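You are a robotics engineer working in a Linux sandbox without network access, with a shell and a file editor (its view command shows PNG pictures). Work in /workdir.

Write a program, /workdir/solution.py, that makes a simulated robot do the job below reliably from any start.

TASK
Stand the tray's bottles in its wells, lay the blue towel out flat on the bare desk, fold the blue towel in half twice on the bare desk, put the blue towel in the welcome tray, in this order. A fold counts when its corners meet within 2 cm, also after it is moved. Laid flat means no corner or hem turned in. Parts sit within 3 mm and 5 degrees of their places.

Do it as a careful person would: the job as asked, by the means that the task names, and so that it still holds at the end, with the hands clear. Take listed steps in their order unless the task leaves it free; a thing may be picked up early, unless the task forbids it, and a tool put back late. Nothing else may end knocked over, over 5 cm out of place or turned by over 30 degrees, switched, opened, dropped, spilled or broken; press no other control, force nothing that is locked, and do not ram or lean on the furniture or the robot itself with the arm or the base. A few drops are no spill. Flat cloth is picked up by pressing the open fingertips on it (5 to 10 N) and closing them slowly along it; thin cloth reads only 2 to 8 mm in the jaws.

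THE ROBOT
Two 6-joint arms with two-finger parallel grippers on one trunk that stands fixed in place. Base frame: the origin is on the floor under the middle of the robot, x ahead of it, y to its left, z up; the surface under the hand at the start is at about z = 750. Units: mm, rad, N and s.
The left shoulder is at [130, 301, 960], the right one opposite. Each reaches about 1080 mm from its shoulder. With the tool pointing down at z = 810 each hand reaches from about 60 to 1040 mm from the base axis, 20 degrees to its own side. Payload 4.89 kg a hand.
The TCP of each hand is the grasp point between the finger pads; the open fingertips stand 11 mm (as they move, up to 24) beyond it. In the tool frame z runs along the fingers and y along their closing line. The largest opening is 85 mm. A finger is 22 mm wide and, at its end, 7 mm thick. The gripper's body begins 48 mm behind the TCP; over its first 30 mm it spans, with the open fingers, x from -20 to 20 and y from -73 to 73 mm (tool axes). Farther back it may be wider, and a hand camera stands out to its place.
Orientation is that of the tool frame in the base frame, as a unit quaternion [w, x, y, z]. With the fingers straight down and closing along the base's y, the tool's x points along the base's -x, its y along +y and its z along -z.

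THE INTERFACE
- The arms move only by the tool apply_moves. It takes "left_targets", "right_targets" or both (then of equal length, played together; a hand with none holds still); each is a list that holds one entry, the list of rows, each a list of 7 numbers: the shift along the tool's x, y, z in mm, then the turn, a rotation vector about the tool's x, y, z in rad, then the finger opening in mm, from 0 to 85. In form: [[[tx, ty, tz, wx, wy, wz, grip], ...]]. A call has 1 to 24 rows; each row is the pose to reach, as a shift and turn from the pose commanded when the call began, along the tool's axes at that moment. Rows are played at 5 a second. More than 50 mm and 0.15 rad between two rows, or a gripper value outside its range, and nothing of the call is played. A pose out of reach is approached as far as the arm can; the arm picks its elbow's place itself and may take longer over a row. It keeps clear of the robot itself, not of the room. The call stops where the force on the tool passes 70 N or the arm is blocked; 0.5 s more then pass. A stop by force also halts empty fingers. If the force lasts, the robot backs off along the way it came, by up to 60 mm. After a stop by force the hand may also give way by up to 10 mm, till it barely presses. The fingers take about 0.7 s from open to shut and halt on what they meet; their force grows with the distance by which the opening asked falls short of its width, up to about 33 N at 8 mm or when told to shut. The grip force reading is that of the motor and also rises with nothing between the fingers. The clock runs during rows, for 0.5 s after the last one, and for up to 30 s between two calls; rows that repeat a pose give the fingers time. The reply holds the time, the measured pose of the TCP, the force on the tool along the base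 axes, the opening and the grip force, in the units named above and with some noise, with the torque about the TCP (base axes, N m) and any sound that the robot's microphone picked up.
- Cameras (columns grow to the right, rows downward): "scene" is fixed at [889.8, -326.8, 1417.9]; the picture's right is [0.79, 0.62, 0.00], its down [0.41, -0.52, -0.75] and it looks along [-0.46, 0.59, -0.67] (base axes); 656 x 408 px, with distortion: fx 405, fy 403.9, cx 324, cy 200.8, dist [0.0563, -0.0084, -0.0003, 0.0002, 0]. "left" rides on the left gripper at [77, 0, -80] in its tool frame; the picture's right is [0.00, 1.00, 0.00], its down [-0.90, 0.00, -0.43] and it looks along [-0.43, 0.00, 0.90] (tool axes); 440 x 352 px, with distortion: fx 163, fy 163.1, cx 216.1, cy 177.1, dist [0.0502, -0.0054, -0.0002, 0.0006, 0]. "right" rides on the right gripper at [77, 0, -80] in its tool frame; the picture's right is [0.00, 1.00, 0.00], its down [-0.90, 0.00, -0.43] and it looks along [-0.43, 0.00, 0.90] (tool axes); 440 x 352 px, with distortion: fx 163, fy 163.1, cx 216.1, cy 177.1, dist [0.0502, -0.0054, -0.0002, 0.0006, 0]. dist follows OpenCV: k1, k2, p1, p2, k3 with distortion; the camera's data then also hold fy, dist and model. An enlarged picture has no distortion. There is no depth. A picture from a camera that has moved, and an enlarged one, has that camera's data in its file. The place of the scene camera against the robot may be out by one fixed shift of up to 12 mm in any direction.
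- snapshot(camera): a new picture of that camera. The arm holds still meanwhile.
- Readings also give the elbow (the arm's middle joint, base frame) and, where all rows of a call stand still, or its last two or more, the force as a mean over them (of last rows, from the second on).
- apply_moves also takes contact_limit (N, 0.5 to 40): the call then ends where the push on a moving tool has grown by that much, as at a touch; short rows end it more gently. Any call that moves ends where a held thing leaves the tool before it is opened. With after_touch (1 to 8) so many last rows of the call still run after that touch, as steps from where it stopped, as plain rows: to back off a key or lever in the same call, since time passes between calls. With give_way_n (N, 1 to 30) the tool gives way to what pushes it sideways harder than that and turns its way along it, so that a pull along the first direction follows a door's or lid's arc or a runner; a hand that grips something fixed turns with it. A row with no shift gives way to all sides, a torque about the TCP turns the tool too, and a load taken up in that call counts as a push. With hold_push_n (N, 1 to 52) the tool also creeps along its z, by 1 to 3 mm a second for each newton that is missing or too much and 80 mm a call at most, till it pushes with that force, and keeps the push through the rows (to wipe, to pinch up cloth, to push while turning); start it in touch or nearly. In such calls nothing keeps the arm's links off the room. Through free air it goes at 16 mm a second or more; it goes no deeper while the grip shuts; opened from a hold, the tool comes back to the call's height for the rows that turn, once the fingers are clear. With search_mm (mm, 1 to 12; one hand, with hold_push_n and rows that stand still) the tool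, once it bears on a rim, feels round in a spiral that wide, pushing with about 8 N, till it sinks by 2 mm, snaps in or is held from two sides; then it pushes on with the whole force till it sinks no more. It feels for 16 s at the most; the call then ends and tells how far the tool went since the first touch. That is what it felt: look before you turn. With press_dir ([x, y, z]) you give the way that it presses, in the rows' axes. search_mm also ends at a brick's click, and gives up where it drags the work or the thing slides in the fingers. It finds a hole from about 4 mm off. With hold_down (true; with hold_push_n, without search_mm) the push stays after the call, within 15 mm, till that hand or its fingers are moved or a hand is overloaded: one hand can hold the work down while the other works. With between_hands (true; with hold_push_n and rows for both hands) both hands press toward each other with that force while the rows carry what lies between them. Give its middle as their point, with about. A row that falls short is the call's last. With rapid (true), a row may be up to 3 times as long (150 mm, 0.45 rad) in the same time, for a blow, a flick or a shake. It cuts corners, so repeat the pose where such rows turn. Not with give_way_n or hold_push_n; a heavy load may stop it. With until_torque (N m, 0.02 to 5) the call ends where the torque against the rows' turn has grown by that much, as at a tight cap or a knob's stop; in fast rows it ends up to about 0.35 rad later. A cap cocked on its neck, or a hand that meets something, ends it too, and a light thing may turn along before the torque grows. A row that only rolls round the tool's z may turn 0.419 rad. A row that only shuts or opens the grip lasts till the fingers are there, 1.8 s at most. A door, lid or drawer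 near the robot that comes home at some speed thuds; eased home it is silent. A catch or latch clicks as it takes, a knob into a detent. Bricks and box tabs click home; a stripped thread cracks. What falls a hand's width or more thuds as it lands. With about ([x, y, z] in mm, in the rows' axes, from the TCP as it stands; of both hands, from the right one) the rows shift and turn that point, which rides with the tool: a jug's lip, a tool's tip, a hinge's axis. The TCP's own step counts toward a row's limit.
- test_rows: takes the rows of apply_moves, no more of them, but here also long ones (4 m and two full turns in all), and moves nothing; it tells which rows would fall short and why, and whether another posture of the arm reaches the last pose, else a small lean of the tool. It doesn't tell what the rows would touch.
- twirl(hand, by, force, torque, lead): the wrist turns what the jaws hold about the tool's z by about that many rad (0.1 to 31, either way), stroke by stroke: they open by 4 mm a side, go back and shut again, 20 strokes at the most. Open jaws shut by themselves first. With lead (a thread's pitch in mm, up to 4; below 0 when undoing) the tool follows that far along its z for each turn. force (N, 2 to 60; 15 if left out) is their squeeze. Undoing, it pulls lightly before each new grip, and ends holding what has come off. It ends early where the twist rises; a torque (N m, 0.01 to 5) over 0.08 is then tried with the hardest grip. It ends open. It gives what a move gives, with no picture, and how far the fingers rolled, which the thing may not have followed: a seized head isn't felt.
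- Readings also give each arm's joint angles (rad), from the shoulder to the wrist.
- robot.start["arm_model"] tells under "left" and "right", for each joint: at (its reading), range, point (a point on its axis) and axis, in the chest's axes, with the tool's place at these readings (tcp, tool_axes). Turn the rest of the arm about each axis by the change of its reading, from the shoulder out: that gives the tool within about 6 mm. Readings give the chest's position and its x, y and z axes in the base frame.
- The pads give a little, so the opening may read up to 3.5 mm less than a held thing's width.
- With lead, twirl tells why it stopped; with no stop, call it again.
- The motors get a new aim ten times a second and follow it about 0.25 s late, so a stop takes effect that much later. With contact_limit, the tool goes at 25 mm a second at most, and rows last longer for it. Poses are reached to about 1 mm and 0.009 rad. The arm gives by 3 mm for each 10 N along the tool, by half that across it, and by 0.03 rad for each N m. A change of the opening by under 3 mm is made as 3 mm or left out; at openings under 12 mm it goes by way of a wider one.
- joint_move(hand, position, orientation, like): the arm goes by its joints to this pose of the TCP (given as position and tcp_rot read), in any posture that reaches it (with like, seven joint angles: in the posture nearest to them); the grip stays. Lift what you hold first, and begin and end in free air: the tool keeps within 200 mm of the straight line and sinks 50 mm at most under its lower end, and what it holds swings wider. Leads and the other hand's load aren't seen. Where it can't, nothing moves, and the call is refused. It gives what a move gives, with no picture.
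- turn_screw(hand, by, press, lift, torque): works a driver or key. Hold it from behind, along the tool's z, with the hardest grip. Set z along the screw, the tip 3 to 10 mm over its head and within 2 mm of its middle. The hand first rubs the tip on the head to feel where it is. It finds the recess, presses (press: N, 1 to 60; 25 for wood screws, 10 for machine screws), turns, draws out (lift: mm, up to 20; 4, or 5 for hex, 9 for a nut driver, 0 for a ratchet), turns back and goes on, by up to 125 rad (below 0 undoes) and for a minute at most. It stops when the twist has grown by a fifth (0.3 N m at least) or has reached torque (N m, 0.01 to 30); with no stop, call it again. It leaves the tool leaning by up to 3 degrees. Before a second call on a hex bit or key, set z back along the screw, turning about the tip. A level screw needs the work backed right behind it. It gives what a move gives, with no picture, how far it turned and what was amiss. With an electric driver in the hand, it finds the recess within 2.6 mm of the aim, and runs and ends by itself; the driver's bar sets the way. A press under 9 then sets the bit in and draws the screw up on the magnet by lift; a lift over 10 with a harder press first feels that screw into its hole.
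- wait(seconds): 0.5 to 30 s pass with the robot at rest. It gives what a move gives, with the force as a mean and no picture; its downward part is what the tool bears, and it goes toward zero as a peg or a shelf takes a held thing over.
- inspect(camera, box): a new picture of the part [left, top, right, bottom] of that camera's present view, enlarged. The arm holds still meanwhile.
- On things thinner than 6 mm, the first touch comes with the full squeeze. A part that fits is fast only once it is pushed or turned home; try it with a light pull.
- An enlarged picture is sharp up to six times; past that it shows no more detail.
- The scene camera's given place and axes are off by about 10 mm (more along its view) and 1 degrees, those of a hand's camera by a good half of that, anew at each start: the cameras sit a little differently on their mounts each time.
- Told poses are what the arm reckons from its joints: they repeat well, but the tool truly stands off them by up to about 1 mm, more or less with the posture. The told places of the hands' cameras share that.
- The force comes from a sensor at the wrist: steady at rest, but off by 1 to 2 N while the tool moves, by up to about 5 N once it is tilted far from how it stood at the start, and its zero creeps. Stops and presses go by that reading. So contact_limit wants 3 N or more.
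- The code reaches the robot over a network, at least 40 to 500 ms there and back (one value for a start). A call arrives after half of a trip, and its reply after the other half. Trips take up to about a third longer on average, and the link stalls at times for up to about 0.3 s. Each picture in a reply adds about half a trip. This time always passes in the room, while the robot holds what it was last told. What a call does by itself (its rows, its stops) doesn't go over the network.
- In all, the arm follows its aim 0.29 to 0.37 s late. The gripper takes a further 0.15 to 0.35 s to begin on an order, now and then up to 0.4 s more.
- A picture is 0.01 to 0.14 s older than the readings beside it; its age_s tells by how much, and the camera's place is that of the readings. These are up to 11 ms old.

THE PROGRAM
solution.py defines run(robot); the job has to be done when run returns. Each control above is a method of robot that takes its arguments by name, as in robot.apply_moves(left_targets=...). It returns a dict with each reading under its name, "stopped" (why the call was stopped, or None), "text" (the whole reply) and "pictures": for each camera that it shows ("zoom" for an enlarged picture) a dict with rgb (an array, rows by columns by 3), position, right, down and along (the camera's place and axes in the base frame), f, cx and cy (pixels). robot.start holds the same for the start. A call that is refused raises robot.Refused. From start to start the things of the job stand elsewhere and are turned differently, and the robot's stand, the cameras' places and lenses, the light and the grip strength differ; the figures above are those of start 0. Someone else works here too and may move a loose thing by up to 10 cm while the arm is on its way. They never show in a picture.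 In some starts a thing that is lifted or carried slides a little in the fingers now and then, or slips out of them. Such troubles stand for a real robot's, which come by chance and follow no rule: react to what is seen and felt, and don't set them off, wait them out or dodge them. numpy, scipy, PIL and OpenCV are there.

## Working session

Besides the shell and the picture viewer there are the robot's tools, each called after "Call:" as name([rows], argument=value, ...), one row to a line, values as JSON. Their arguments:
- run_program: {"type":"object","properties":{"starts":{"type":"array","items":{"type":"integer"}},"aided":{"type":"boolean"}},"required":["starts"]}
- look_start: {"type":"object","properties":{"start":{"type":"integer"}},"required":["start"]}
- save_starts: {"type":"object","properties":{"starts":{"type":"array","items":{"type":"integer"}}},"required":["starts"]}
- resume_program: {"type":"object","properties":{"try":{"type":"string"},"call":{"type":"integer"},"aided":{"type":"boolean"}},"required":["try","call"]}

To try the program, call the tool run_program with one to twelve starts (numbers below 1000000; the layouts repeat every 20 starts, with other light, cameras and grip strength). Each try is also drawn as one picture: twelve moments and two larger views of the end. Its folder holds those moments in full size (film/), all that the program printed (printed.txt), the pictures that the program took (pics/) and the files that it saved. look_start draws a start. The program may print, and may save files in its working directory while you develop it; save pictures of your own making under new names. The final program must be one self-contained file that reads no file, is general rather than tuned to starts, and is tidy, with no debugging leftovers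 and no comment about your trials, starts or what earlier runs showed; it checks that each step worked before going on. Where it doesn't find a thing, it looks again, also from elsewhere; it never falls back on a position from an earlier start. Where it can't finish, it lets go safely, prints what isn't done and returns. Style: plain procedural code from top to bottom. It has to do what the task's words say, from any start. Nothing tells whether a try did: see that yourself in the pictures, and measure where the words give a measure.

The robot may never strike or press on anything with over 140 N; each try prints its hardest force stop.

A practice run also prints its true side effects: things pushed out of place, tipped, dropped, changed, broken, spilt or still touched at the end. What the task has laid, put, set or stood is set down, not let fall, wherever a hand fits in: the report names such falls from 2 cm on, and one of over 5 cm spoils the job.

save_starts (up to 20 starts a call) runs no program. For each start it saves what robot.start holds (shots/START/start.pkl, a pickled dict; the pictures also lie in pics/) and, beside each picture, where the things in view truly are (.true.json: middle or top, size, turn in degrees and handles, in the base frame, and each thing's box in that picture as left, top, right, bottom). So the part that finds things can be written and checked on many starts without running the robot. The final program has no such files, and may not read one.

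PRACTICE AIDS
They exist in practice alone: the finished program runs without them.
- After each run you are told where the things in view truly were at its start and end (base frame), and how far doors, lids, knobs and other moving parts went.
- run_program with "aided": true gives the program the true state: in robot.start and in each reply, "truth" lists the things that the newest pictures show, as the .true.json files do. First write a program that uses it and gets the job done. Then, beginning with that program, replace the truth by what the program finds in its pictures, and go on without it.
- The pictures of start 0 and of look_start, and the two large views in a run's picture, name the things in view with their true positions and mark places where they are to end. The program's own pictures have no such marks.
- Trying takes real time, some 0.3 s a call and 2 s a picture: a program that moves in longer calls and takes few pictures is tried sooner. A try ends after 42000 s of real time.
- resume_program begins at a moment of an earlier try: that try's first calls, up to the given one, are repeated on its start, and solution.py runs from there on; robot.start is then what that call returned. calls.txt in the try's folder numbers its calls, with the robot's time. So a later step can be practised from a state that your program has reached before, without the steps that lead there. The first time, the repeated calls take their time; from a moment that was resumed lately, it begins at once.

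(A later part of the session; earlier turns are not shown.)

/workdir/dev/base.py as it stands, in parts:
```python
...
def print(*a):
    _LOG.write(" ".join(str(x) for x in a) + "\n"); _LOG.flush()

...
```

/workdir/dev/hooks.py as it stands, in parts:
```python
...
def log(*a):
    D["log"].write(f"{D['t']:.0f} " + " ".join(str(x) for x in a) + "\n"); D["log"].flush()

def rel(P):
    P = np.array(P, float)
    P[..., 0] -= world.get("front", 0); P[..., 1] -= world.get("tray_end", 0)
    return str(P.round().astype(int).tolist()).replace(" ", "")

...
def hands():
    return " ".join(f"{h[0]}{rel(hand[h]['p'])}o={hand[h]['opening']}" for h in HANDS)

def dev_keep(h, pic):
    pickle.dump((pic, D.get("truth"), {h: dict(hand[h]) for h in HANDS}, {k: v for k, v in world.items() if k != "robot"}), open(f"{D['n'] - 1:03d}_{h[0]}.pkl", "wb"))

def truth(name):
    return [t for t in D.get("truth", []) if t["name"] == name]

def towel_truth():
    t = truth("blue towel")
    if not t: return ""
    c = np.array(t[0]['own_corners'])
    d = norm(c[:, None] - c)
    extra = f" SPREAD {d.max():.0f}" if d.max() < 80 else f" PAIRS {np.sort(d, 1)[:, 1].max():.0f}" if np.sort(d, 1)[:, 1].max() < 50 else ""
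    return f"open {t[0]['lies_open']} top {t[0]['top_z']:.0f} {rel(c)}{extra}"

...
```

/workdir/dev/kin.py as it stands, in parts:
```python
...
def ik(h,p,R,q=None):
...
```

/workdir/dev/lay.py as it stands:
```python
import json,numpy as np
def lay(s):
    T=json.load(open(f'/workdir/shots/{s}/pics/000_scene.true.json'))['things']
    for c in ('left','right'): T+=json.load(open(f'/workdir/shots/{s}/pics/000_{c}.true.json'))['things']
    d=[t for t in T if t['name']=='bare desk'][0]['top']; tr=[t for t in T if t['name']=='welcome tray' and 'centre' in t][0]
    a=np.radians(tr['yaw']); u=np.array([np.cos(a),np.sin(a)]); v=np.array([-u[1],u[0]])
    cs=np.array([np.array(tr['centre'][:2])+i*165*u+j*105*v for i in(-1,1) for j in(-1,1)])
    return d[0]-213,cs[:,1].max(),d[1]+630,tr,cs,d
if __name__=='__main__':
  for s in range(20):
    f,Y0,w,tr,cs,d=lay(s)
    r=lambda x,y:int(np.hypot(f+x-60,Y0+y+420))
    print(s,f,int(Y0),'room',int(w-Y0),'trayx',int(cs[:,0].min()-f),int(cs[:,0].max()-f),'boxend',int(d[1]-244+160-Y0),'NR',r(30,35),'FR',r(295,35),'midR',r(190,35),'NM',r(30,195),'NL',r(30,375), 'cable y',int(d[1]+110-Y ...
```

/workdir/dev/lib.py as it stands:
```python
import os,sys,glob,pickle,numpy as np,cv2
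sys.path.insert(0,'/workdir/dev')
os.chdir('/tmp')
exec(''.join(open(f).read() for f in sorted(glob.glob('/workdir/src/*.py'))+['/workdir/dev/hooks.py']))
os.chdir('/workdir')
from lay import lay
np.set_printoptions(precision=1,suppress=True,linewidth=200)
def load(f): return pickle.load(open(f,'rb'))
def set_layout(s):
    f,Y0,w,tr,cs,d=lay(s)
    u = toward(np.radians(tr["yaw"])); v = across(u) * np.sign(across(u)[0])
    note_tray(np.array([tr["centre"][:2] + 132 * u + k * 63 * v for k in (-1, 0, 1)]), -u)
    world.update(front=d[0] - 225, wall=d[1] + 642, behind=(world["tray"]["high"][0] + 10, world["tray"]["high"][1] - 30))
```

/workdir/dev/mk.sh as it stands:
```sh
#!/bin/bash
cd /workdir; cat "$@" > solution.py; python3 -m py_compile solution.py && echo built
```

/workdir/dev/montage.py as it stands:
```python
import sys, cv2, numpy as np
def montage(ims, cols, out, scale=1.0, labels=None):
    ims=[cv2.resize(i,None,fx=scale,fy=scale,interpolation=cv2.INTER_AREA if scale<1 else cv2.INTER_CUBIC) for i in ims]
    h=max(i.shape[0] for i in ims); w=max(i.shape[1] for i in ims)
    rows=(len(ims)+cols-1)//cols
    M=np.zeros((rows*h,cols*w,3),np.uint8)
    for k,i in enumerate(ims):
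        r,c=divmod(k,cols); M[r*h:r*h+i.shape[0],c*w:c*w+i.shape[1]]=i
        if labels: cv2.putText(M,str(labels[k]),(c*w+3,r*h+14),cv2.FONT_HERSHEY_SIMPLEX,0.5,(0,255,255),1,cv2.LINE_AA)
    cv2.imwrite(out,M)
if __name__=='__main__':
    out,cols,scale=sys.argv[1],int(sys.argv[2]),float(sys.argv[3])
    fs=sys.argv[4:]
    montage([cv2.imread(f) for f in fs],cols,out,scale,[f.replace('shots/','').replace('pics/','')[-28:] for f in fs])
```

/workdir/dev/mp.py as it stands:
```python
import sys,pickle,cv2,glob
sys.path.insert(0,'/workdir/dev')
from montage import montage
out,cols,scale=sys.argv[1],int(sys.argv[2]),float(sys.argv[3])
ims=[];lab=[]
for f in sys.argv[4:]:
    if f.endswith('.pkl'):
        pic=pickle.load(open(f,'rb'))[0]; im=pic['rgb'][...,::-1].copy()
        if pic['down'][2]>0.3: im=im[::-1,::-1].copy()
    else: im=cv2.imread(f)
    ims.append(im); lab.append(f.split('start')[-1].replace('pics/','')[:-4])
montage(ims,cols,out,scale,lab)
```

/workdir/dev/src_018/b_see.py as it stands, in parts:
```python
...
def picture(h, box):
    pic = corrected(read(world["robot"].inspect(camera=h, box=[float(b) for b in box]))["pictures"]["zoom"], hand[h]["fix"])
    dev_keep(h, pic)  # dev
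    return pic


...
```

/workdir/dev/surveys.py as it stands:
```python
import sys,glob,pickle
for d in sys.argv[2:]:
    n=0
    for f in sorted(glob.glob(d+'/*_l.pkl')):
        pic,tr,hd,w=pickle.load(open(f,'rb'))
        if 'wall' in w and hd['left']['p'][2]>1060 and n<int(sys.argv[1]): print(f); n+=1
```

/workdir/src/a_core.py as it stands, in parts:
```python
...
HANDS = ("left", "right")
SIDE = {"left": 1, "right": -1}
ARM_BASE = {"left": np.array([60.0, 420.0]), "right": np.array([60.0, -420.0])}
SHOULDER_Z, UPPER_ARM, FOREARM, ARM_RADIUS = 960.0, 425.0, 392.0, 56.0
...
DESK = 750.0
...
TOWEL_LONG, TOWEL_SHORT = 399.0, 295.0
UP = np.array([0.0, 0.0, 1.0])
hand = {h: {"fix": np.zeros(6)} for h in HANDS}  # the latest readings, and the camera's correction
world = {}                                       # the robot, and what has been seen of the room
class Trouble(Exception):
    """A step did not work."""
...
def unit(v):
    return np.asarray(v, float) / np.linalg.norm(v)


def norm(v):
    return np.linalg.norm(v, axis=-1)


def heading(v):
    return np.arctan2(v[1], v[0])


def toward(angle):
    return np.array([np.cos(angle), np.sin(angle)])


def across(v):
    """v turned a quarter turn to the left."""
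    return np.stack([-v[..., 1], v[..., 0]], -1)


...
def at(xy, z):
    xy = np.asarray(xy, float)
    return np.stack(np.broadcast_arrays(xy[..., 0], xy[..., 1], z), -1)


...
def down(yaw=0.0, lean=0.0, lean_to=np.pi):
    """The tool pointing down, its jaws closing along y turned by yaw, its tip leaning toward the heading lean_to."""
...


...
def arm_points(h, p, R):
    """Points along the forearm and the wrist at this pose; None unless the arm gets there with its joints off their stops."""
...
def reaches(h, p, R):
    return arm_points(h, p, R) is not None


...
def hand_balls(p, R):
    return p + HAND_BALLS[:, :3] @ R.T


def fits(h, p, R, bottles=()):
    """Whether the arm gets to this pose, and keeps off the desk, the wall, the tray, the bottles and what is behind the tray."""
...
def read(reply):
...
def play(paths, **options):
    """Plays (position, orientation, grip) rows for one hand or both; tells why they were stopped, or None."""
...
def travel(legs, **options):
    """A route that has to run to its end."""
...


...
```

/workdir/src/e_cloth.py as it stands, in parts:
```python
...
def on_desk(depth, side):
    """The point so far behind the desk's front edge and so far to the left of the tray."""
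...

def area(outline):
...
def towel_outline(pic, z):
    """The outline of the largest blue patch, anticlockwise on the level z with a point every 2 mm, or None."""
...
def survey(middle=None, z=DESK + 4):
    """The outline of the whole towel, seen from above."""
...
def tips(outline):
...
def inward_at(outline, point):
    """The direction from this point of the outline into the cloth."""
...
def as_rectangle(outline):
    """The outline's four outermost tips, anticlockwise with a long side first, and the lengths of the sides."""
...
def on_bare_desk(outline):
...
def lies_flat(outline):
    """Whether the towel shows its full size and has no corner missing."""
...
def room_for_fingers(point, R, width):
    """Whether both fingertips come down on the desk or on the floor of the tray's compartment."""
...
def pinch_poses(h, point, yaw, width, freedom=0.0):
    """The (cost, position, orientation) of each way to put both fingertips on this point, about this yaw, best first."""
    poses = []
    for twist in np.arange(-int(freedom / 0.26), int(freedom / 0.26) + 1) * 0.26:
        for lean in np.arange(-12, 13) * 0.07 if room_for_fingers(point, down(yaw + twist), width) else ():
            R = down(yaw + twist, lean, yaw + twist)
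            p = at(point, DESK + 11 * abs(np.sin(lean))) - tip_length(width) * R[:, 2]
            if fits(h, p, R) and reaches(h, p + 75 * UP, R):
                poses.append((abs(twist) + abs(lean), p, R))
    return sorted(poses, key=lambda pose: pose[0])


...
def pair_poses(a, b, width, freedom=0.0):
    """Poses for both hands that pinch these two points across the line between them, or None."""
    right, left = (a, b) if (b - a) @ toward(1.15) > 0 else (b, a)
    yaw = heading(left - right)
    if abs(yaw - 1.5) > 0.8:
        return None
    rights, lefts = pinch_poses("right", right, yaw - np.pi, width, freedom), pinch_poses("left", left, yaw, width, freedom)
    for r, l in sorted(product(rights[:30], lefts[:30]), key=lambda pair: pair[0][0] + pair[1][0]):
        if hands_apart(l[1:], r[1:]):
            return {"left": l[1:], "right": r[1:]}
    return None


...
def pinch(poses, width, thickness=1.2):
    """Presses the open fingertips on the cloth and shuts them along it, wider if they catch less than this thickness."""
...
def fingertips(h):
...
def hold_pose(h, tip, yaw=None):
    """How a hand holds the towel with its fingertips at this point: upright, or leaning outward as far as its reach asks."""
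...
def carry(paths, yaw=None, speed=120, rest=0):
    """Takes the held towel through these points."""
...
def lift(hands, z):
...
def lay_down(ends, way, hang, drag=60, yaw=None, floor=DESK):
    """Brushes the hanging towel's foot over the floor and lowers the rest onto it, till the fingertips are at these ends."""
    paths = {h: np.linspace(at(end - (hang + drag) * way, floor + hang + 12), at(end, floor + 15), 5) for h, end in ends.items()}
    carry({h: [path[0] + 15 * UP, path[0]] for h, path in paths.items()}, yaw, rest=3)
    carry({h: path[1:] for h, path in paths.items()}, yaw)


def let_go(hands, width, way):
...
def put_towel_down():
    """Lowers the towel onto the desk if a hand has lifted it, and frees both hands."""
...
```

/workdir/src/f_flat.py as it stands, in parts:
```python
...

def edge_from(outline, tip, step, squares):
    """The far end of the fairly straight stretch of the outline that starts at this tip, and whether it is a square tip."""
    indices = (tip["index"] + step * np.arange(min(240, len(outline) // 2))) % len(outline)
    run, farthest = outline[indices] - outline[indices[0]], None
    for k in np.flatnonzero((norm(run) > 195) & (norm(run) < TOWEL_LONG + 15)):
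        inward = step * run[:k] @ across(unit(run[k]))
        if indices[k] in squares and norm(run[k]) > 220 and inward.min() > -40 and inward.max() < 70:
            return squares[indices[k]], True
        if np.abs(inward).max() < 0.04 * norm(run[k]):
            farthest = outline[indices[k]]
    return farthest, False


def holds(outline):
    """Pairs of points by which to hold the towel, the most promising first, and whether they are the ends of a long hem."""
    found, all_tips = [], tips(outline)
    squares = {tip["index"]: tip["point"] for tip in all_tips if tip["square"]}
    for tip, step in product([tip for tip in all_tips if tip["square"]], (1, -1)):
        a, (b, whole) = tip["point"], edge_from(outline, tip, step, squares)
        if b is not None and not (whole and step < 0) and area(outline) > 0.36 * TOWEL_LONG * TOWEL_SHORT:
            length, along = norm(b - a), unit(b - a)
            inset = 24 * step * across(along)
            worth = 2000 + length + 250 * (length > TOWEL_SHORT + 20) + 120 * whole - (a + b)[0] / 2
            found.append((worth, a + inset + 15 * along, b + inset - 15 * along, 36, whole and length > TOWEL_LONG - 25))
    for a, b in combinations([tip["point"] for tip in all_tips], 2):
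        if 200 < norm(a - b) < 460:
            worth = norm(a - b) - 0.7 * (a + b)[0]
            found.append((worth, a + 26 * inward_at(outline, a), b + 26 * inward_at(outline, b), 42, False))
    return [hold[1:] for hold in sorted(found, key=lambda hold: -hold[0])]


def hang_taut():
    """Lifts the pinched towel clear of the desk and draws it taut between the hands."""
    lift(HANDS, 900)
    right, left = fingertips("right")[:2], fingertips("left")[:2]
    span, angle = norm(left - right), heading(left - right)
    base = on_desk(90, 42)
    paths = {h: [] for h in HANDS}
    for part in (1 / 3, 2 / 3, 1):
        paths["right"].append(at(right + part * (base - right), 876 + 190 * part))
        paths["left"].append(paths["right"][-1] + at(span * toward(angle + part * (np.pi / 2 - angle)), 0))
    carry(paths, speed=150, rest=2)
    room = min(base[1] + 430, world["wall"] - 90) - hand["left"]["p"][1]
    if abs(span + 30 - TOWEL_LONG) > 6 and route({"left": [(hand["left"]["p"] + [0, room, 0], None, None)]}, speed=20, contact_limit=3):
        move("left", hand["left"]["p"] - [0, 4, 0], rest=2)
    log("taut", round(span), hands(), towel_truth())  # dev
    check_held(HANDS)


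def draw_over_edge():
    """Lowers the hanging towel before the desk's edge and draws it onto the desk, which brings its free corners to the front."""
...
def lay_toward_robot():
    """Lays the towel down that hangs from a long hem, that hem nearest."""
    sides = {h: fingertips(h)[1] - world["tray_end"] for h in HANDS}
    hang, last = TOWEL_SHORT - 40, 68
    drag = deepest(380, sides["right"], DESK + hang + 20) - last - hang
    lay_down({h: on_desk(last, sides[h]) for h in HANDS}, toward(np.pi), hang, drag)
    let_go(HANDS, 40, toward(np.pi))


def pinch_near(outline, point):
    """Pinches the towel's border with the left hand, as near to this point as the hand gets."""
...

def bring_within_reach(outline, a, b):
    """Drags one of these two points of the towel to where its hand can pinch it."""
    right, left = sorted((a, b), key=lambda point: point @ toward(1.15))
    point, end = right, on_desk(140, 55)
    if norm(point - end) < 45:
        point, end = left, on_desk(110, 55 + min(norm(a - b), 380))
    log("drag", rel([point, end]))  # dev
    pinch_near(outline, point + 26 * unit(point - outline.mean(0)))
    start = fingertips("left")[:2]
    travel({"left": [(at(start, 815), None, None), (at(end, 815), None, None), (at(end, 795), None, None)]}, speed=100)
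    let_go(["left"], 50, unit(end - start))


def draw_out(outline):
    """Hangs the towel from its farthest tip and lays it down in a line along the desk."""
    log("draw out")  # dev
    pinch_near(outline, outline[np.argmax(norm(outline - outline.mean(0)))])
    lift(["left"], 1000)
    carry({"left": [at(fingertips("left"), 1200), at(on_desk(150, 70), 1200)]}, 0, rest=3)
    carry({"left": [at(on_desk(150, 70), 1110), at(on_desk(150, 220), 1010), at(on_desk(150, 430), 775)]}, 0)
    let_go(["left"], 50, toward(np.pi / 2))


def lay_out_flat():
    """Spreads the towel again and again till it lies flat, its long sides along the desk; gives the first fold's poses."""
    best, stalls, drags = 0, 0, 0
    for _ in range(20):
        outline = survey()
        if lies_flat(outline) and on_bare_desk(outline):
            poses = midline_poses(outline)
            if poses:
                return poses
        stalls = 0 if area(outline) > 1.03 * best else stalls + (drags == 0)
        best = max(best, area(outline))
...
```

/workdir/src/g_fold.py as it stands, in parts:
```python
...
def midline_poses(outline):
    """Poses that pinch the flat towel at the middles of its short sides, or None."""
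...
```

View /workdir/view/s19.png

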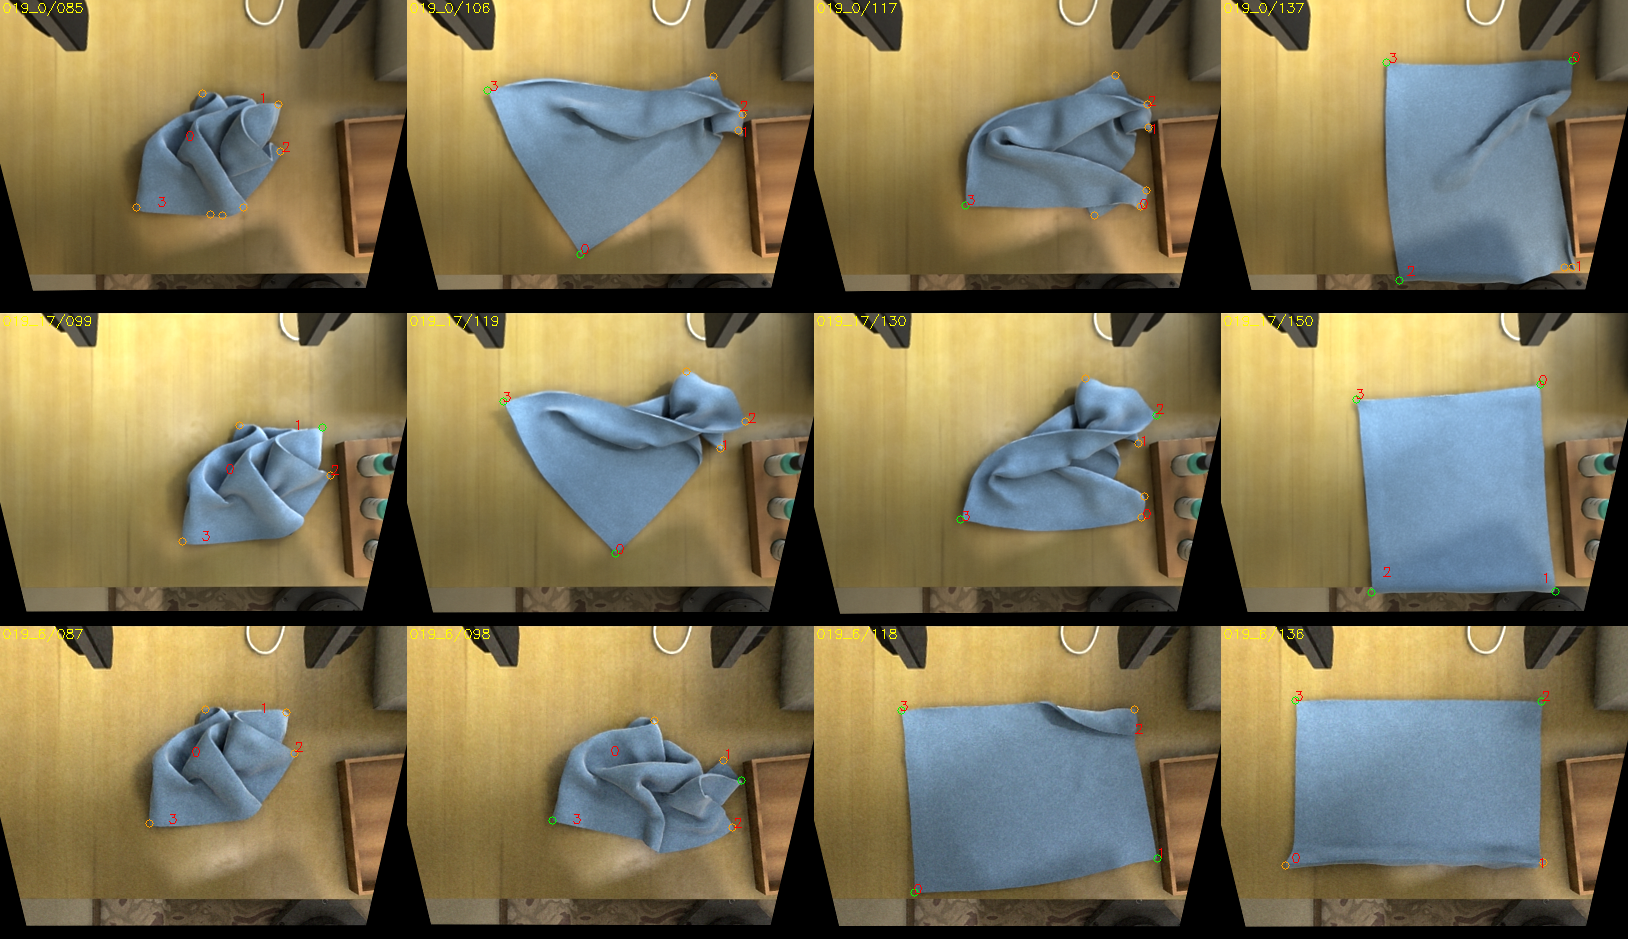

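```bash
cd /workdir; python3 dev/surveys.py 8 runs/019_start0 runs/019_start17 | tr '\n' ' '; python3 - <<'E'
exec(open('/workdir/dev/lib.py').read())
import kin,subprocess
def roll(h,p,R):
    wrist = p - 242 * R[:, 2] - at(ARM_BASE[h], SHOULDER_Z)
    plane = toward(heading(wrist) + SIDE[h] * np.arcsin(133 / norm(wrist[:2])))
    link = unit(np.cross(R[:, 2], at(across(plane), 0)))
    return np.arctan2(link @ R[:, 1], -link @ R[:, 0])
for d,k in (('019_start0',4),('019_start17',5)):
    f=subprocess.check_output(['python3','dev/surveys.py','8','runs/'+d]).split()[k].decode()
    pic,tr,hd,w=load(f); world.update(w)
    o=towel_outline(pic,DESK+4)
    a,b,wd,hem=holds(o)[0]
    P=pair_poses(a,b,wd,1.3)
    print(f,rel([a,b]))
    for h,(p,R) in P.items():
        q,e,er=kin.ik(h,p,R)
        print(h,rel(p),'z',R[:,2].round(2),'x',R[:,0].round(2),'roll',round(roll(h,p,R),2),'q',q.round(2),round(e))
        print('  arm',rel(arm_points(h,p,R)[[0,6,11,13]]))
    print(' park roll',roll('right',np.array([460,-480,1040.]),down()),'hold',roll('right',*hold_pose('right',at(on_desk(90,42),1066))[:2]))
    A,B=arm_points('left',*P['left']),arm_points('right',*P['right'])
    A=np.r_[A,hand_balls(*P['left'])];B=np.r_[B,hand_balls(*P['right'])]
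    print(' arm gap',norm(A[:,None]-B).min())
E
```

```text
runs/019_start0/085_l.pkl runs/019_start0/106_l.pkl runs/019_start0/117_l.pkl runs/019_start0/137_l.pkl runs/019_start0/148_l.pkl runs/019_start0/166_l.pkl runs/019_start0/172_l.pkl runs/019_start0/178_l.pkl runs/019_start17/099_l.pkl runs/019_start17/119_l.pkl runs/019_start17/130_l.pkl runs/019_start17/150_l.pkl runs/019_start17/161_l.pkl runs/019_start17/172_l.pkl runs/019_start17/178_l.pkl runs/019_start17/184_l.pkl runs/019_start0/148_l.pkl [[316,-8],[312,262]]Traceback (most recent call last):
  File "<stdin>", line 15, in <module>
AttributeError: 'NoneType' object has no attribute 'items'
```

```bash
cd /workdir; python3 - <<'E'
exec(open('/workdir/dev/lib.py').read())
import kin,subprocess
def roll(h,p,R):
    wrist = p - 242 * R[:, 2] - at(ARM_BASE[h], SHOULDER_Z)
    plane = toward(heading(wrist) + SIDE[h] * np.arcsin(133 / norm(wrist[:2])))
    link = unit(np.cross(R[:, 2], at(across(plane), 0)))
    return np.arctan2(link @ R[:, 1], -link @ R[:, 0])
for f,a,b,g in (('runs/019_start0/148_l.pkl',(23,8),(318,259),'runs/019_start0/172_l.pkl'),('runs/019_start17/172_l.pkl',(53,32),(283,259),'runs/019_start17/178_l.pkl')):
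    pic,tr,hd,w=load(f); world.update(w)
    P=pair_poses(on_desk(*a),on_desk(*b),42,1.3)
    for h,(p,R) in P.items():
        q,e,er=kin.ik(h,p,R)
        print(h,rel(p),'z',R[:,2].round(2).tolist(),'x',R[:,0].round(2).tolist(),'roll',round(roll(h,p,R),2),'q',q.round(2).tolist(),round(e))
        print('  arm',rel(arm_points(h,p,R)[[0,6,11,13]]))
    print(' park roll',roll('right',np.array([460,-480,1040.]),down()),'hold',roll('right',*hold_pose('right',at(on_desk(90,42),1066))[:2]))
    A,B=arm_points('left',*P['left']),arm_points('right',*P['right'])
    A=np.r_[A,hand_balls(*P['left'])];B=np.r_[B,hand_balls(*P['right'])]
    print(' arm gap',norm(A[:,None]-B).min())
    hd=load(g)[2]; print('stuck',hd['right']['p'],hd['right']['R'].round(2).tolist(),roll('right',hd['right']['p'],hd['right']['R']))
E
```

```text
left [318,259,772] z [0.0, 0.0, -1.0] x [-0.76, -0.65, 0.0] roll -0.36 q [-0.35, 0.77, 1.5, 2.27, 1.57, 0.36] 0
  arm [[-104,247,1266],[50,303,1129],[179,350,1014],[224,225,1014]]
right [23,8,772] z [0.0, 0.0, -1.0] x [1.0, -0.07, 0.0] roll -2.18 q [0.88, 0.98, 1.08, 2.06, 1.57, -2.18] 0
  arm [[-157,-421,1198],[-37,-275,1098],[62,-154,1014],[-40,-69,1014]]
 park roll -0.48394518626571315 hold 2.4125738932543763
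 arm gap 261.26526503473656
stuck [355.1  97.8 986.5] [[0.72, 0.69, 0.09], [0.69, -0.73, 0.03], [0.09, 0.04, -1.0]] -3.055554855120402
left [283,259,772] z [0.0, 0.0, -1.0] x [-0.71, -0.7, 0.0] roll -0.33 q [-0.45, 0.72, 1.58, 2.31, 1.57, 0.33] 0
  arm [[-126,212,1278],[17,280,1134],[136,336,1014],[193,216,1014]]
right [53,32,772] z [0.0, 0.0, -1.0] x [0.87, 0.5, 0.0] roll -2.75 q [0.91, 1.24, 0.56, 1.79, 1.57, 3.05] 0
  arm [[-136,-431,1100],[-9,-266,1053],[97,-128,1014],[-8,-47,1014]]
 park roll -0.48394518626571315 hold 2.453415298066528
 arm gap 172.8797747191483
stuck [ 460.4 -479.8 1042.1] [[-1.0, -0.0, -0.0], [0.0, 1.0, -0.0], [0.0, -0.0, -1.0]] -0.47957869007143483
```

```bash
cd /workdir; grep -h " pinch \|spread\|drag" runs/019_start0/log.txt | head -9 | cut -c1-100; grep -h " pinch \|spread\|drag" runs/019_start11/log.txt | cut -c1-100;  grep -h " pinch \|spread\|drag" runs/019_start6/log.txt | head -8| cut -c1-100; sed -n 84,106p runs/019_start0/calls.txt | awk '{printf "%s:%s ", $1,$2}'
```

```text
158 spread False [[198,117],[123,300]] stalls 0
177 pinch l[124,300,783]o=7.2 r[200,104,800]o=41.6
189 pinch l[124,300,784]o=6.7 r[201,104,784]o=6.7
224 drag [[58,248],[140,55]]
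244 pinch l[62,256,781]o=3.5 r[19,-752,1042]o=84.8
255 spread False [[135,281],[127,85]] stalls 0
274 pinch l[135,286,782]o=4.0 r[128,82,799]o=36.5
288 pinch l[135,286,782]o=4.0 r[127,82,785]o=8.3
317 drag [[8,231],[140,55]]
146 spread False [[158,131],[66,311]] stalls 0
164 pinch l[63,316,784]o=7.2 r[159,130,798]o=41.6
180 pinch l[64,316,784]o=7.2 r[158,130,781]o=6.0
215 spread True [[53,386],[87,24]] stalls 0
234 pinch l[53,387,782]o=5.2 r[87,23,798]o=36.4
245 pinch l[53,387,782]o=5.2 r[87,23,780]o=5.2
294 pinch l[176,405,781]o=5.2 r[174,45,798]o=36.0
307 pinch l[176,405,781]o=5.2 r[174,45,779]o=4.8
147 drag [[236,95],[140,55]]
162 pinch l[237,97,795]o=6.3 r[-34,-802,1042]o=85.1
171 spread False [[123,45],[142,286]] stalls 0
190 pinch l[142,286,784]o=4.4 r[123,39,799]o=42.5
198 pinch l[143,286,784]o=4.4 r[123,39,780]o=4.4
228 spread True [[39,368],[90,9]] stalls 0
242 pinch l[39,367,780]o=4.4 r[91,7,799]o=36.3
249 pinch l[39,367,780]o=4.4 r[91,6,779]o=4.4
84:158.5 85:158.7 86:164.2 87:164.5 88:165.9 89:167.9 90:176.2 91:177.3 92:179.4 93:187.7 94:188.8 95:190.7 96:193.8 97:199.5 98:201.8 99:203.3 100:207.6 101:211.3 102:213.6 103:215.0 104:220.8 105:224.5 106:224.8 
```

```bash
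cd /workdir; python3 - <<'E'
def sub(f,a,b):
    s=open(f).read(); assert s.count(a)==1,(f,a,s.count(a)); open(f,'w').write(s.replace(a,b))
def between(f,a,b,new):
    s=open(f).read(); i=s.index(a); j=s.index(b,i) if b else len(s); open(f,'w').write(s[:i]+new+s[j:])
f='src/e_cloth.py'
sub(f,'''        for lean in np.arange(-12, 13) * 0.07 if room_for_fingers(point, down(yaw + twist), width) else ():
''','''        if not -2.0 < (yaw + twist) * -SIDE[h] * -1 < 2.9 and h == "right" or not room_for_fingers(point, down(yaw + twist), width):
            continue
        for lean in np.arange(-12, 13) * 0.07:
''')
sub(f,'''if not -2.0 < (yaw + twist) * -SIDE[h] * -1 < 2.9 and h == "right" or not room''','''if abs(yaw + twist) > {"left": 2.9, "right": 2.0}[h] or not room''')
sub(f,'''            if fits(h, p, R) and reaches(h, p + 75 * UP, R):
                poses.append((abs(twist) + abs(lean), p, R))
''','''            if fits(h, p, R) and reaches(h, p + 75 * UP, R):
                poses.append((abs(twist) + abs(lean), p, R))
''')
sub(f,'abs(yaw - 1.5) > 0.8','abs(yaw - 1.6) > 0.75')
f='src/f_flat.py'
between(f,'def edge_from','def hang_taut','''def edge_from(outline, tip, step, squares):
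    """The far end of the fairly straight stretch of the outline that starts at this tip, and whether it is a square tip."""
    indices = (tip["index"] + step * np.arange(min(240, len(outline) // 2))) % len(outline)
    run, farthest = outline[indices] - outline[indices[0]], tip["point"]
    for k in np.flatnonzero((norm(run) > 195) & (norm(run) < TOWEL_LONG + 15)):
        inward = step * run[:k] @ across(unit(run[k]))
        if indices[k] in squares and norm(run[k]) > 220 and inward.min() > -40 and inward.max() < 70:
            return squares[indices[k]], True
        if np.abs(inward).max() < 0.06 * norm(run[k]):
            farthest = outline[indices[k]]
    return farthest, False


def hem_hold(worth, a, b, whole):
    """A hold by the ends of the stretch of hem that runs anticlockwise from a to b."""
    along = unit(b - a)
    points = a + 24 * across(along) + 15 * along, b + 24 * across(along) - 15 * along
    return {"worth": worth - 0.35 * ((a + b)[0] - 2 * world["front"]), "tips": (a, b), "points": points, "width": 36, "whole": whole}


def tip_hold(outline, a, b):
    """A hold by any two tips of the outline."""
    points = a + 26 * inward_at(outline, a), b + 26 * inward_at(outline, b)
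    return {"worth": norm(a - b) - 0.7 * ((a + b)[0] - 2 * world["front"]), "tips": (a, b), "points": points, "width": 42, "whole": False}


def holds(outline):
    """The most promising ways to hold the towel: by a whole long hem, a part of one, another hem, or tips far apart."""
    all_tips, shown = tips(outline), area(outline) / TOWEL_LONG / TOWEL_SHORT
    squares = {tip["index"]: tip["point"] for tip in all_tips if tip["square"] and shown > 0.36}
    found = [tip_hold(outline, a, b) for a, b in combinations([tip["point"] for tip in all_tips], 2) if 200 < norm(a - b) < 460]
    for tip in (tip for tip in all_tips if tip["index"] in squares):
        edges = {step: edge_from(outline, tip, step, squares) for step in (1, -1)}
        for step, (end, whole) in edges.items():
            length, other = norm(end - tip["point"]), norm(edges[-step][0] - tip["point"])
            is_long = length > TOWEL_SHORT + 20 or edges[-step][1] and abs(other - TOWEL_SHORT) < 20
            is_short = whole or other > TOWEL_SHORT + 20
            if length > 0 and not (whole and step < 0):
                worth = length + (500 + 100 * whole if is_long else 150 if is_short else 300)
                found.append(hem_hold(worth, *(tip["point"], end)[::step], whole and length > TOWEL_LONG - 25))
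    corners, sides = as_rectangle(outline)
    found += [hem_hold(950, corners[i], corners[i + 1], True) for i in (0, 2) if shown > 0.8 and abs(sides[i] - TOWEL_LONG) < 25]
    found = sorted(found, key=lambda hold: -hold["worth"])[:7]
    for hold in found:
        hold["poses"] = pair_poses(*hold["points"], hold["width"], 1.3)
        if not hold["poses"]:
            hold["worth"] -= max(0.3 * hold["worth"], 60) * (1 + (not right_hand_gets(min(hold["points"], key=lambda p: p @ toward(1.15)))))
    return sorted(found, key=lambda hold: -hold["worth"])


def right_hand_gets(point):
    return point[1] < world["tray_end"] + 130 and bool(pinch_poses("right", point, -1.3, 42, 0.8))


''')
sub(f,'''    let_go(HANDS, 40, toward(np.pi))
''','''    let_go(HANDS, 75, np.zeros(2))
''')
sub(f,'hang, last = TOWEL_SHORT - 40, 68','hang, last = TOWEL_SHORT - 40, 62')
between(f,'def bring_within_reach','def draw_out','''def bring_within_reach(outline, hold):
    """Drags one tip of this hold to where its hand can pinch it; gives where both tips should be then."""
    (right, right_point), (left, _) = sorted(zip(hold["tips"], hold["points"]), key=lambda pair: pair[1] @ toward(1.15))
    if right_hand_gets(right_point):
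        moved, kept, end = left, right, np.maximum(right_point + [0, min(0.9 * norm(left - right), 330)], on_desk(110, 0))
    else:
        moved, kept, end = right, left, on_desk(140, 55)
    log("drag", rel([moved, end]))  # dev
    pinch_near(outline, moved)
    start = fingertips("left")[:2]
    travel({"left": [(at(start, 835), None, None), (at(end, 835), None, None), (at(end, 795), None, None)]}, speed=100)
    let_go(["left"], 60, unit(end - start))
    return kept, end + 25 * unit(end - kept)


def hold_near(outline, places):
    """The hold by the tips of the outline that are nearest to these two places."""
    points = [(tip["point"], 0) for tip in tips(outline)] + [(point, 45) for point in outline[::4]]
    hold = tip_hold(outline, *(min(points, key=lambda p: norm(p[0] - place) + p[1])[0] for place in places))
    return dict(hold, poses=pair_poses(*hold["points"], hold["width"], 1.3))


''')
between(f,'    best, stalls, drags = 0, 0, 0',None,'''    best, stalls, drags, failures = 0, 0, 0, 0
    for _ in range(24):
        outline = survey()
        if lies_flat(outline) and on_bare_desk(outline):
            poses = midline_poses(outline)
            if poses:
                return poses
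        if drags in (1, 2):
            choices = [hold_near(outline, places)]
        else:
            stalls = 0 if area(outline) > 1.03 * best else stalls + 1
            best = max(best, area(outline))
            choices = holds(outline)[max(stalls - 3, 0) + failures // 2:]
            choices = [hold for hold in choices if hold["poses"] or not drags]
        try:
            if not choices or stalls > 5:
                best, drags = 0, 0
                draw_out(outline)
            elif choices[0]["poses"]:
                log("spread", choices[0]["whole"], round(choices[0]["worth"]), rel(choices[0]["points"]), "stalls", stalls)  # dev
                pinch(choices[0]["poses"], choices[0]["width"])
                hang_taut()
                if choices[0]["whole"] and stalls % 3 != 2:
                    lay_toward_robot()
                else:
                    draw_over_edge()
                drags = 0
            else:
                places = bring_within_reach(outline, choices[0])
                drags += 1
            failures = 0
        except Trouble as trouble:
            log("trouble", trouble, hands())  # dev
            put_towel_down()
            best, drags, failures = 0, 0, failures + 1
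    raise Trouble("the towel does not lie flat")
''')
sub('src/e_cloth.py','at(end, floor + 15), 5)','at(end, floor + 18), 5)')
E
python3 - <<'E'
exec(open('/workdir/dev/lib.py').read())
import subprocess,time
for f in subprocess.check_output('python3 dev/surveys.py 4 runs/019_start0 runs/019_start17 runs/019_start6; python3 dev/surveys.py 5 runs/018_start6',shell=True).decode().split():
    pic,tr,hd,w=load(f); world.update(w); t=time.time()
    H=holds(towel_outline(pic,DESK+4))
    print(f[5:-6],f'{time.time()-t:.1f}s',' | '.join(f"{h['worth']:.0f} {'W' if h['whole'] else h['width']} {'ok' if h['poses'] else 'no'} {rel(h['tips'])}" for h in H[:3]))
E
```

```text
019_start0/085 0.3s 34 42 ok [[198,91],[107,321]] | 14 42 ok [[272,94],[107,321]] | -173 42 no [[272,94],[98,203]]
019_start0/106 0.5s 739 36 ok [[33,262],[251,3]] | 266 36 no [[297,38],[295,412]] | 139 42 ok [[257,3],[33,262]]
019_start0/117 0.9s 504 36 ok [[112,297],[110,16]] | 126 42 ok [[109,17],[112,297]] | 118 42 ok [[135,8],[112,297]]
019_start0/137 0.4s 392 36 ok [[-8,254],[0,16]] | 333 36 no [[340,275],[-8,254]] | 193 42 no [[12,-23],[-8,254]]
019_start17/099 0.2s 80 42 ok [[180,12],[74,248]] | -64 42 no [[256,24],[74,248]] | -147 42 no [[261,157],[74,248]]
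019_start17/119 0.2s 247 36 no [[55,206],[219,69]] | 132 36 no [[298,386],[55,206]] | -48 42 no [[266,-2],[55,206]]
019_start17/130 0.7s 492 36 ok [[110,305],[105,38]] | 134 42 ok [[113,16],[110,305]] | 117 42 ok [[146,11],[110,305]]
019_start17/150 0.2s 899 36 ok [[-8,299],[-6,5]] | 328 36 no [[-6,5],[326,29]] | 323 36 no [[301,323],[-8,299]]
019_start6/087 0.2s -115 42 no [[237,69],[124,301]] | -136 42 no [[301,82],[124,301]] | -218 42 no [[307,212],[124,301]]
019_start6/098 0.5s 117 42 ok [[117,19],[128,308]] | 85 42 ok [[193,5],[128,308]] | 43 42 ok [[225,34],[128,308]]
019_start6/118 0.6s 964 W ok [[13,380],[69,-9]] | 921 W ok [[13,380],[69,-9]] | 336 42 ok [[69,-9],[13,380]]
019_start6/136 0.5s 909 W ok [[55,435],[62,24]] | 329 42 ok [[62,24],[57,436]] | 308 W no [[319,27],[320,420]]
018_start6/087 0.2s -113 42 no [[234,70],[121,300]] | -133 42 no [[299,82],[121,300]] | -215 42 no [[305,212],[121,300]]
018_start6/098 0.1s -59 42 no [[237,74],[85,316]] | -84 42 no [[300,99],[85,316]] | -150 42 no [[302,212],[85,316]]
018_start6/112 0.0s 
018_start6/126 0.8s 259 42 ok [[56,88],[143,477]] | 235 42 ok [[178,19],[143,477]] | 209 36 no [[143,477],[34,213]]
018_start6/144 0.4s 801 36 ok [[43,354],[186,0]] | 228 42 ok [[167,-1],[43,354]] | 119 36 no [[295,436],[43,354]]
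```

```bash
cd /workdir; python3 - <<'E'
def sub(f,a,b):
    s=open(f).read(); assert s.count(a)==1,(f,a,s.count(a)); open(f,'w').write(s.replace(a,b))
f='src/f_flat.py'
sub(f,'''    points = a + 24 * across(along) + 15 * along, b + 24 * across(along) - 15 * along
''','''    points = np.maximum([a + 15 * along, b - 15 * along] + 24 * across(along), [world["front"] + 25, -np.inf])
''')
sub(f,'''or edges[-step][1] and abs(other''','''or not whole and edges[-step][1] and abs(other''')
sub(f,'''    found = sorted(found, key=lambda hold: -hold["worth"])[:7]
''','''    found = [hold for hold in found if max(tip[0] for tip in hold["tips"]) > world["front"] + 8]
    found = sorted(found, key=lambda hold: -hold["worth"])[:7]
''')
E
cat > dev/r_common.py <<'E'

def setup(robot, pkl):
    world["robot"] = robot
    read(robot.start)
    pic, tr, hd, w = pickle.load(open(pkl, "rb"))
    world.update(w)
    for h in HANDS:
        hand[h]["grip"] = 85 if hand[h]["opening"] > 20 else 0
        hand[h]["fix"] = hd[h]["fix"]

def true_corners():
    return np.array(truth("blue towel")[0]["own_corners"])

def scene(tag, box=(300, 60, 600, 300)):
    pic = read(world["robot"].inspect(camera="scene", box=list(box)))["pictures"]["zoom"]
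    dev_keep("s", pic); log(tag, hands(), towel_truth())

def stack_report(tag, way):
    """corners along way / across it, relative to their mean"""
    c = true_corners(); d = c - c.mean(0)
    xy = norm(c[:, None, :2] - c[:, :2]).max()
    log(tag, "along", (d[:, :2] @ way).round().astype(int).tolist(), "across", (d[:, :2] @ across(way)).round().astype(int).tolist(),
        "z", (c[:, 2] - 750).astype(int).tolist(), f"XY {xy:.0f} 3D {norm(c[:, None] - c).max():.0f}")

def strip_frame(outline):
    corners = as_rectangle(outline)[0]
    a, b = (corners[0] + corners[3]) / 2, (corners[1] + corners[2]) / 2
    along = unit(b - a) * np.sign((b - a)[1])
    waist = outline[np.abs((outline - (a + b) / 2) @ along) < 30] @ across(along)
    middle = (a + b) / 2
    middle = middle + across(along) * ((waist.max() + waist.min()) / 2 - middle @ across(along))
    return middle, along
E
cat > dev/r_f2.py <<'E'

def side_view(tag, target):
    R = down(0.9, 1.25, 0.9)
    p = target - 330 * R[:, 2]
    p[2] = max(p[2], 930)
    travel({"right": [(p, R, 85)]}, rest=1)
    picture("right", [110, 20, 330, 200]); log(tag, towel_truth())

def run(robot):
    setup(robot, P["pkl"])
    outline = survey()
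    middle, along = strip_frame(outline)
    middle = middle + P.get("dl", 0) * along + P.get("dx", 0) * -across(along)
    g = P.get("g", 64)
    pinch({"left": pinch_poses("left", middle, heading(along) - np.pi / 2, g)[0][1:]}, g, 6.5)
    lift(["left"], DESK + 245)
    Y = 250
    carry({"left": [at(on_desk(100, Y), DESK + 225)]}, np.pi / 2, rest=4)
    scene("hang"); stack_report("hang", toward(0))
    for k in range(P.get("shake", 0)):
        p, R = hand["left"]["p"], hand["left"]["R"]
        play({"left": [(p + dz * UP, R, 0) for dz in (60, 0, 60, 0, 60, 0, 0, 0, 0)]}, rapid=True)
        scene("shaken"); stack_report("shaken", toward(0))
    lean = P.get("lean", 0)
    def go(path, lean):
        R = down(np.pi / 2, lean, np.pi)
        travel({"left": [(at(on_desk(X, Y), z) - 24 * R[:, 2], R, None) for X, z in path]}, speed=100)
    z = DESK + P.get("z", 25)
    go([(-25, DESK + 225), (-25, z + 10)], 0)
    scene("edge"); stack_report("edge", toward(0))
    go([(60, z), (230, z), (250, DESK + 18)], lean)
    scene("laid"); stack_report("laid", toward(0))
    let_go(["left"], 60, toward(0))
    outline = survey(on_desk(170, Y), DESK + 10)
    stack_report("RESULT", toward(0))
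    log(P, as_rectangle(outline)[1].round())
E
cat > dev/x.sh <<'E'
#!/bin/bash
# dev/x.sh runner state "params"
cd /workdir
case $2 in
 11) PK=/workdir/runs/019_start11/140_l.pkl;;
 6) PK=/workdir/runs/019_start6/213_l.pkl;;
 *) PK=/workdir/$2;;
esac
echo -e "\nP = dict(pkl='$PK', $3)" > /tmp/p.py
dev/mk.sh src/*.py dev/hooks.py dev/r_common.py /tmp/p.py dev/$1.py
E
chmod +x dev/x.sh; ls runs/019_start11/140_l.pkl runs/019_start6/213_l.pkl; dev/x.sh r_f2 11 "shake=1"
```

```text
runs/019_start11/140_l.pkl
runs/019_start6/213_l.pkl
built
```

Call:
resume_program(try="019_start11", call=140, aided=true)

```text
start 11: the program ran to its end; ended at 367 s after 21 calls; force stops 0; side effects: none; picture: runs/020_start11/film.png
truly, at the start (base frame, mm): welcome tray middle [497.0, -68.0, 764.0], turned -94.0 degrees; mouthwash bottle middle [484.0, 38.0, 798.0], turned -94.0 degrees; mouthwash bottle middle [524.0, -37.0, 798.0], turned -94.0 degrees; mouthwash bottle middle [479.0, -106.0, 798.0], turned -94.0 degrees; blue towel middle [510.0, 312.0, 770.0], its own corners [[518.0, 358.0, 753.0], [584.0, 251.0, 754.0], [512.0, 190.0, 762.0], [403.0, 392.0, 753.0]], 31% lying open; bare desk top [565.0, 144.0, 750.0], turned -90.0 degrees; welcome tray top [499.0, -35.0, 756.0], turned -94.0 degrees; white box middle [762.0, -100.0, 825.0], turned -93.0 degrees; thick USB cable middle [870.0, 116.0, 759.0]
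truly, at the end (base frame, mm): welcome tray middle [497.0, -68.0, 764.0], turned -94.0 degrees; mouthwash bottle middle [424.0, -196.0, 798.0], turned -102.0 degrees; mouthwash bottle middle [488.0, -201.0, 798.0], turned -86.0 degrees; mouthwash bottle middle [551.0, -205.0, 798.0], turned -99.0 degrees; blue towel middle [523.0, 358.0, 763.0], its own corners [[427.0, 423.0, 759.0], [427.0, 418.0, 753.0], [472.0, 448.0, 753.0], [425.0, 430.0, 762.0]], 25% lying open; bare desk top [565.0, 144.0, 750.0], turned -90.0 degrees; welcome tray top [499.0, -35.0, 756.0], turned -94.0 degrees
```

```bash
cd /workdir; cut -c1-200 runs/020*/log.txt; python3 dev/mp.py view/a.png 3 0.7 runs/020*/*_s.pkl $(ls runs/020*/*_l.pkl | tail -1)
```

```text
328 survey 58 open 0.49 top 782 [[198,422,755],[194,26,753],[204,23,758],[207,419,758]] PAIRS 12
331 still [0. 0.]
340 pinch l[141,222,785]o=9.2 r[119,-580,1041]o=85.2
347 hang l[101,250,999]o=8.8 r[119,-580,1041]o=85.2 open 0.08 top 1004 [[100,315,801],[117,309,802],[137,327,814],[86,320,807]] SPREAD 52
347 hang along [-10, 7, 27, -24] across [-3, -9, 9, 2] z [51, 52, 64, 57] XY 51 3D 52
350 shaken l[100,250,999]o=8.8 r[119,-580,1041]o=85.2 open 0.08 top 1004 [[98,316,802],[115,311,803],[135,329,814],[83,320,808]] SPREAD 53
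350 shaken along [-10, 7, 27, -25] across [-3, -8, 10, 1] z [52, 53, 64, 58] XY 53 3D 53
354 edge l[-25,249,809]o=8.8 r[119,-580,1041]o=85.2 open 0.09 top 813 [[-32,316,612],[-18,310,612],[-3,308,748],[-52,318,617]]
354 edge along [-6, 8, 23, -26] across [3, -3, -5, 5] z [-138, -138, -2, -133] XY 50 3D 140
359 laid l[250,253,794]o=8.8 r[119,-580,1041]o=85.2 open 0.23 top 800 [[87,322,759],[87,317,753],[133,347,753],[85,329,762]] SPREAD 55
359 laid along [-11, -11, 35, -13] across [-7, -12, 18, 0] z [9, 3, 3, 12] XY 55 3D 55
367 survey 30 open 0.25 top 783 [[87,322,759],[87,317,753],[132,347,753],[85,329,762]] SPREAD 54
367 RESULT along [-11, -11, 34, -13] across [-7, -12, 18, 0] z [9, 3, 3, 12] XY 54 3D 54
367 {'pkl': '/workdir/runs/019_start11/140_l.pkl', 'shake': 1} [197. 137. 208. 147.]
```

View /workdir/view/a.png

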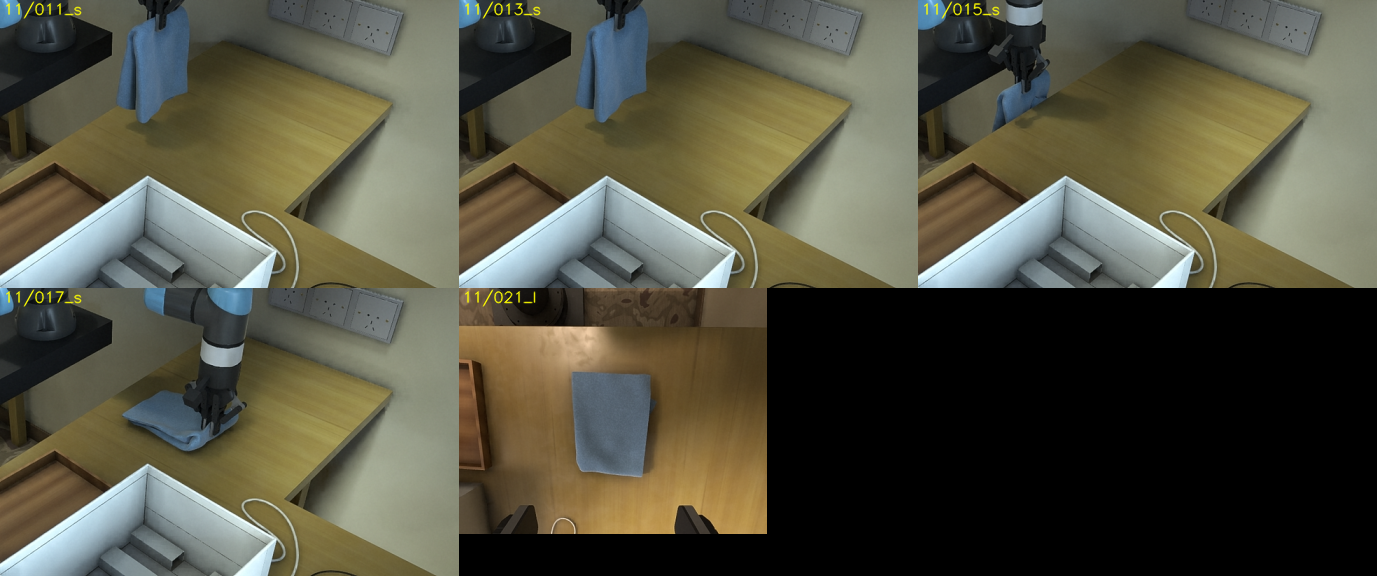

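```bash
cd /workdir; python3 - <<'E'
s=open('dev/r_f2.py').read()
s=s.replace("go([(-25, DESK + 225), (-25, z + 10)], 0)","go([(-60, DESK + 225), (-60, z + 10)], 0)").replace('''    scene("edge"); stack_report("edge", toward(0))\n''','').replace('''    scene("laid"); stack_report("laid", toward(0))\n''','')
open('dev/r_f2.py','w').write(s)
E
dev/x.sh r_f2 11 ""
```

```text
built
```

Call:
resume_program(try="019_start11", call=140, aided=true)

```text
start 11: the program crashed; ended at 353 s after 12 calls; force stops 0; side effects: wel towel is still touched; picture: runs/021_start11/film.png
truly, at the start (base frame, mm): welcome tray middle [497.0, -68.0, 764.0], turned -94.0 degrees; mouthwash bottle middle [484.0, 38.0, 798.0], turned -94.0 degrees; mouthwash bottle middle [524.0, -37.0, 798.0], turned -94.0 degrees; mouthwash bottle middle [479.0, -106.0, 798.0], turned -94.0 degrees; blue towel middle [510.0, 312.0, 770.0], its own corners [[518.0, 358.0, 753.0], [584.0, 251.0, 754.0], [512.0, 190.0, 762.0], [403.0, 392.0, 753.0]], 31% lying open; bare desk top [565.0, 144.0, 750.0], turned -90.0 degrees; welcome tray top [499.0, -35.0, 756.0], turned -94.0 degrees; white box middle [762.0, -100.0, 825.0], turned -93.0 degrees; thick USB cable middle [870.0, 116.0, 759.0]
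truly, at the end (base frame, mm): welcome tray middle [497.0, -68.0, 764.0], turned -94.0 degrees; mouthwash bottle middle [424.0, -196.0, 798.0], turned -102.0 degrees; mouthwash bottle middle [488.0, -201.0, 798.0], turned -86.0 degrees; mouthwash bottle middle [551.0, -205.0, 798.0], turned -99.0 degrees; blue towel middle [281.0, 354.0, 745.0], its own corners [[273.0, 413.0, 647.0], [292.0, 413.0, 649.0], [316.0, 431.0, 660.0], [261.0, 424.0, 655.0]], 8% lying open; bare desk top [565.0, 144.0, 750.0], turned -90.0 degrees; welcome tray top [499.0, -35.0, 756.0], turned -94.0 degrees
Traceback (most recent call last):
  File "solution.py", line 1253, in run
    go([(-60, DESK + 225), (-60, z + 10)], 0)
    ~~^^^^^^^^^^^^^^^^^^^^^^^^^^^^^^^^^^^^^^^
  File "solution.py", line 1251, in go
    travel({"left": [(at(on_desk(X, Y), z) - 24 * R[:, 2], R, None) for X, z in path]}, speed=100)
    ~~~~~~^^^^^^^^^^^^^^^^^^^^^^^^^^^^^^^^^^^^^^^^^^^^^^^^^^^^^^^^^^^^^^^^^^^^^^^^^^^^^^^^^^^^^^^^
  File "solution.py", line 192, in travel
    raise Trouble(stopped)
<run_path>.Trouble: a hand fell short
```

```bash
cd /workdir; dev/x.sh r_f2 11 "lean=0.8, dx=15"
```

```text
built
```

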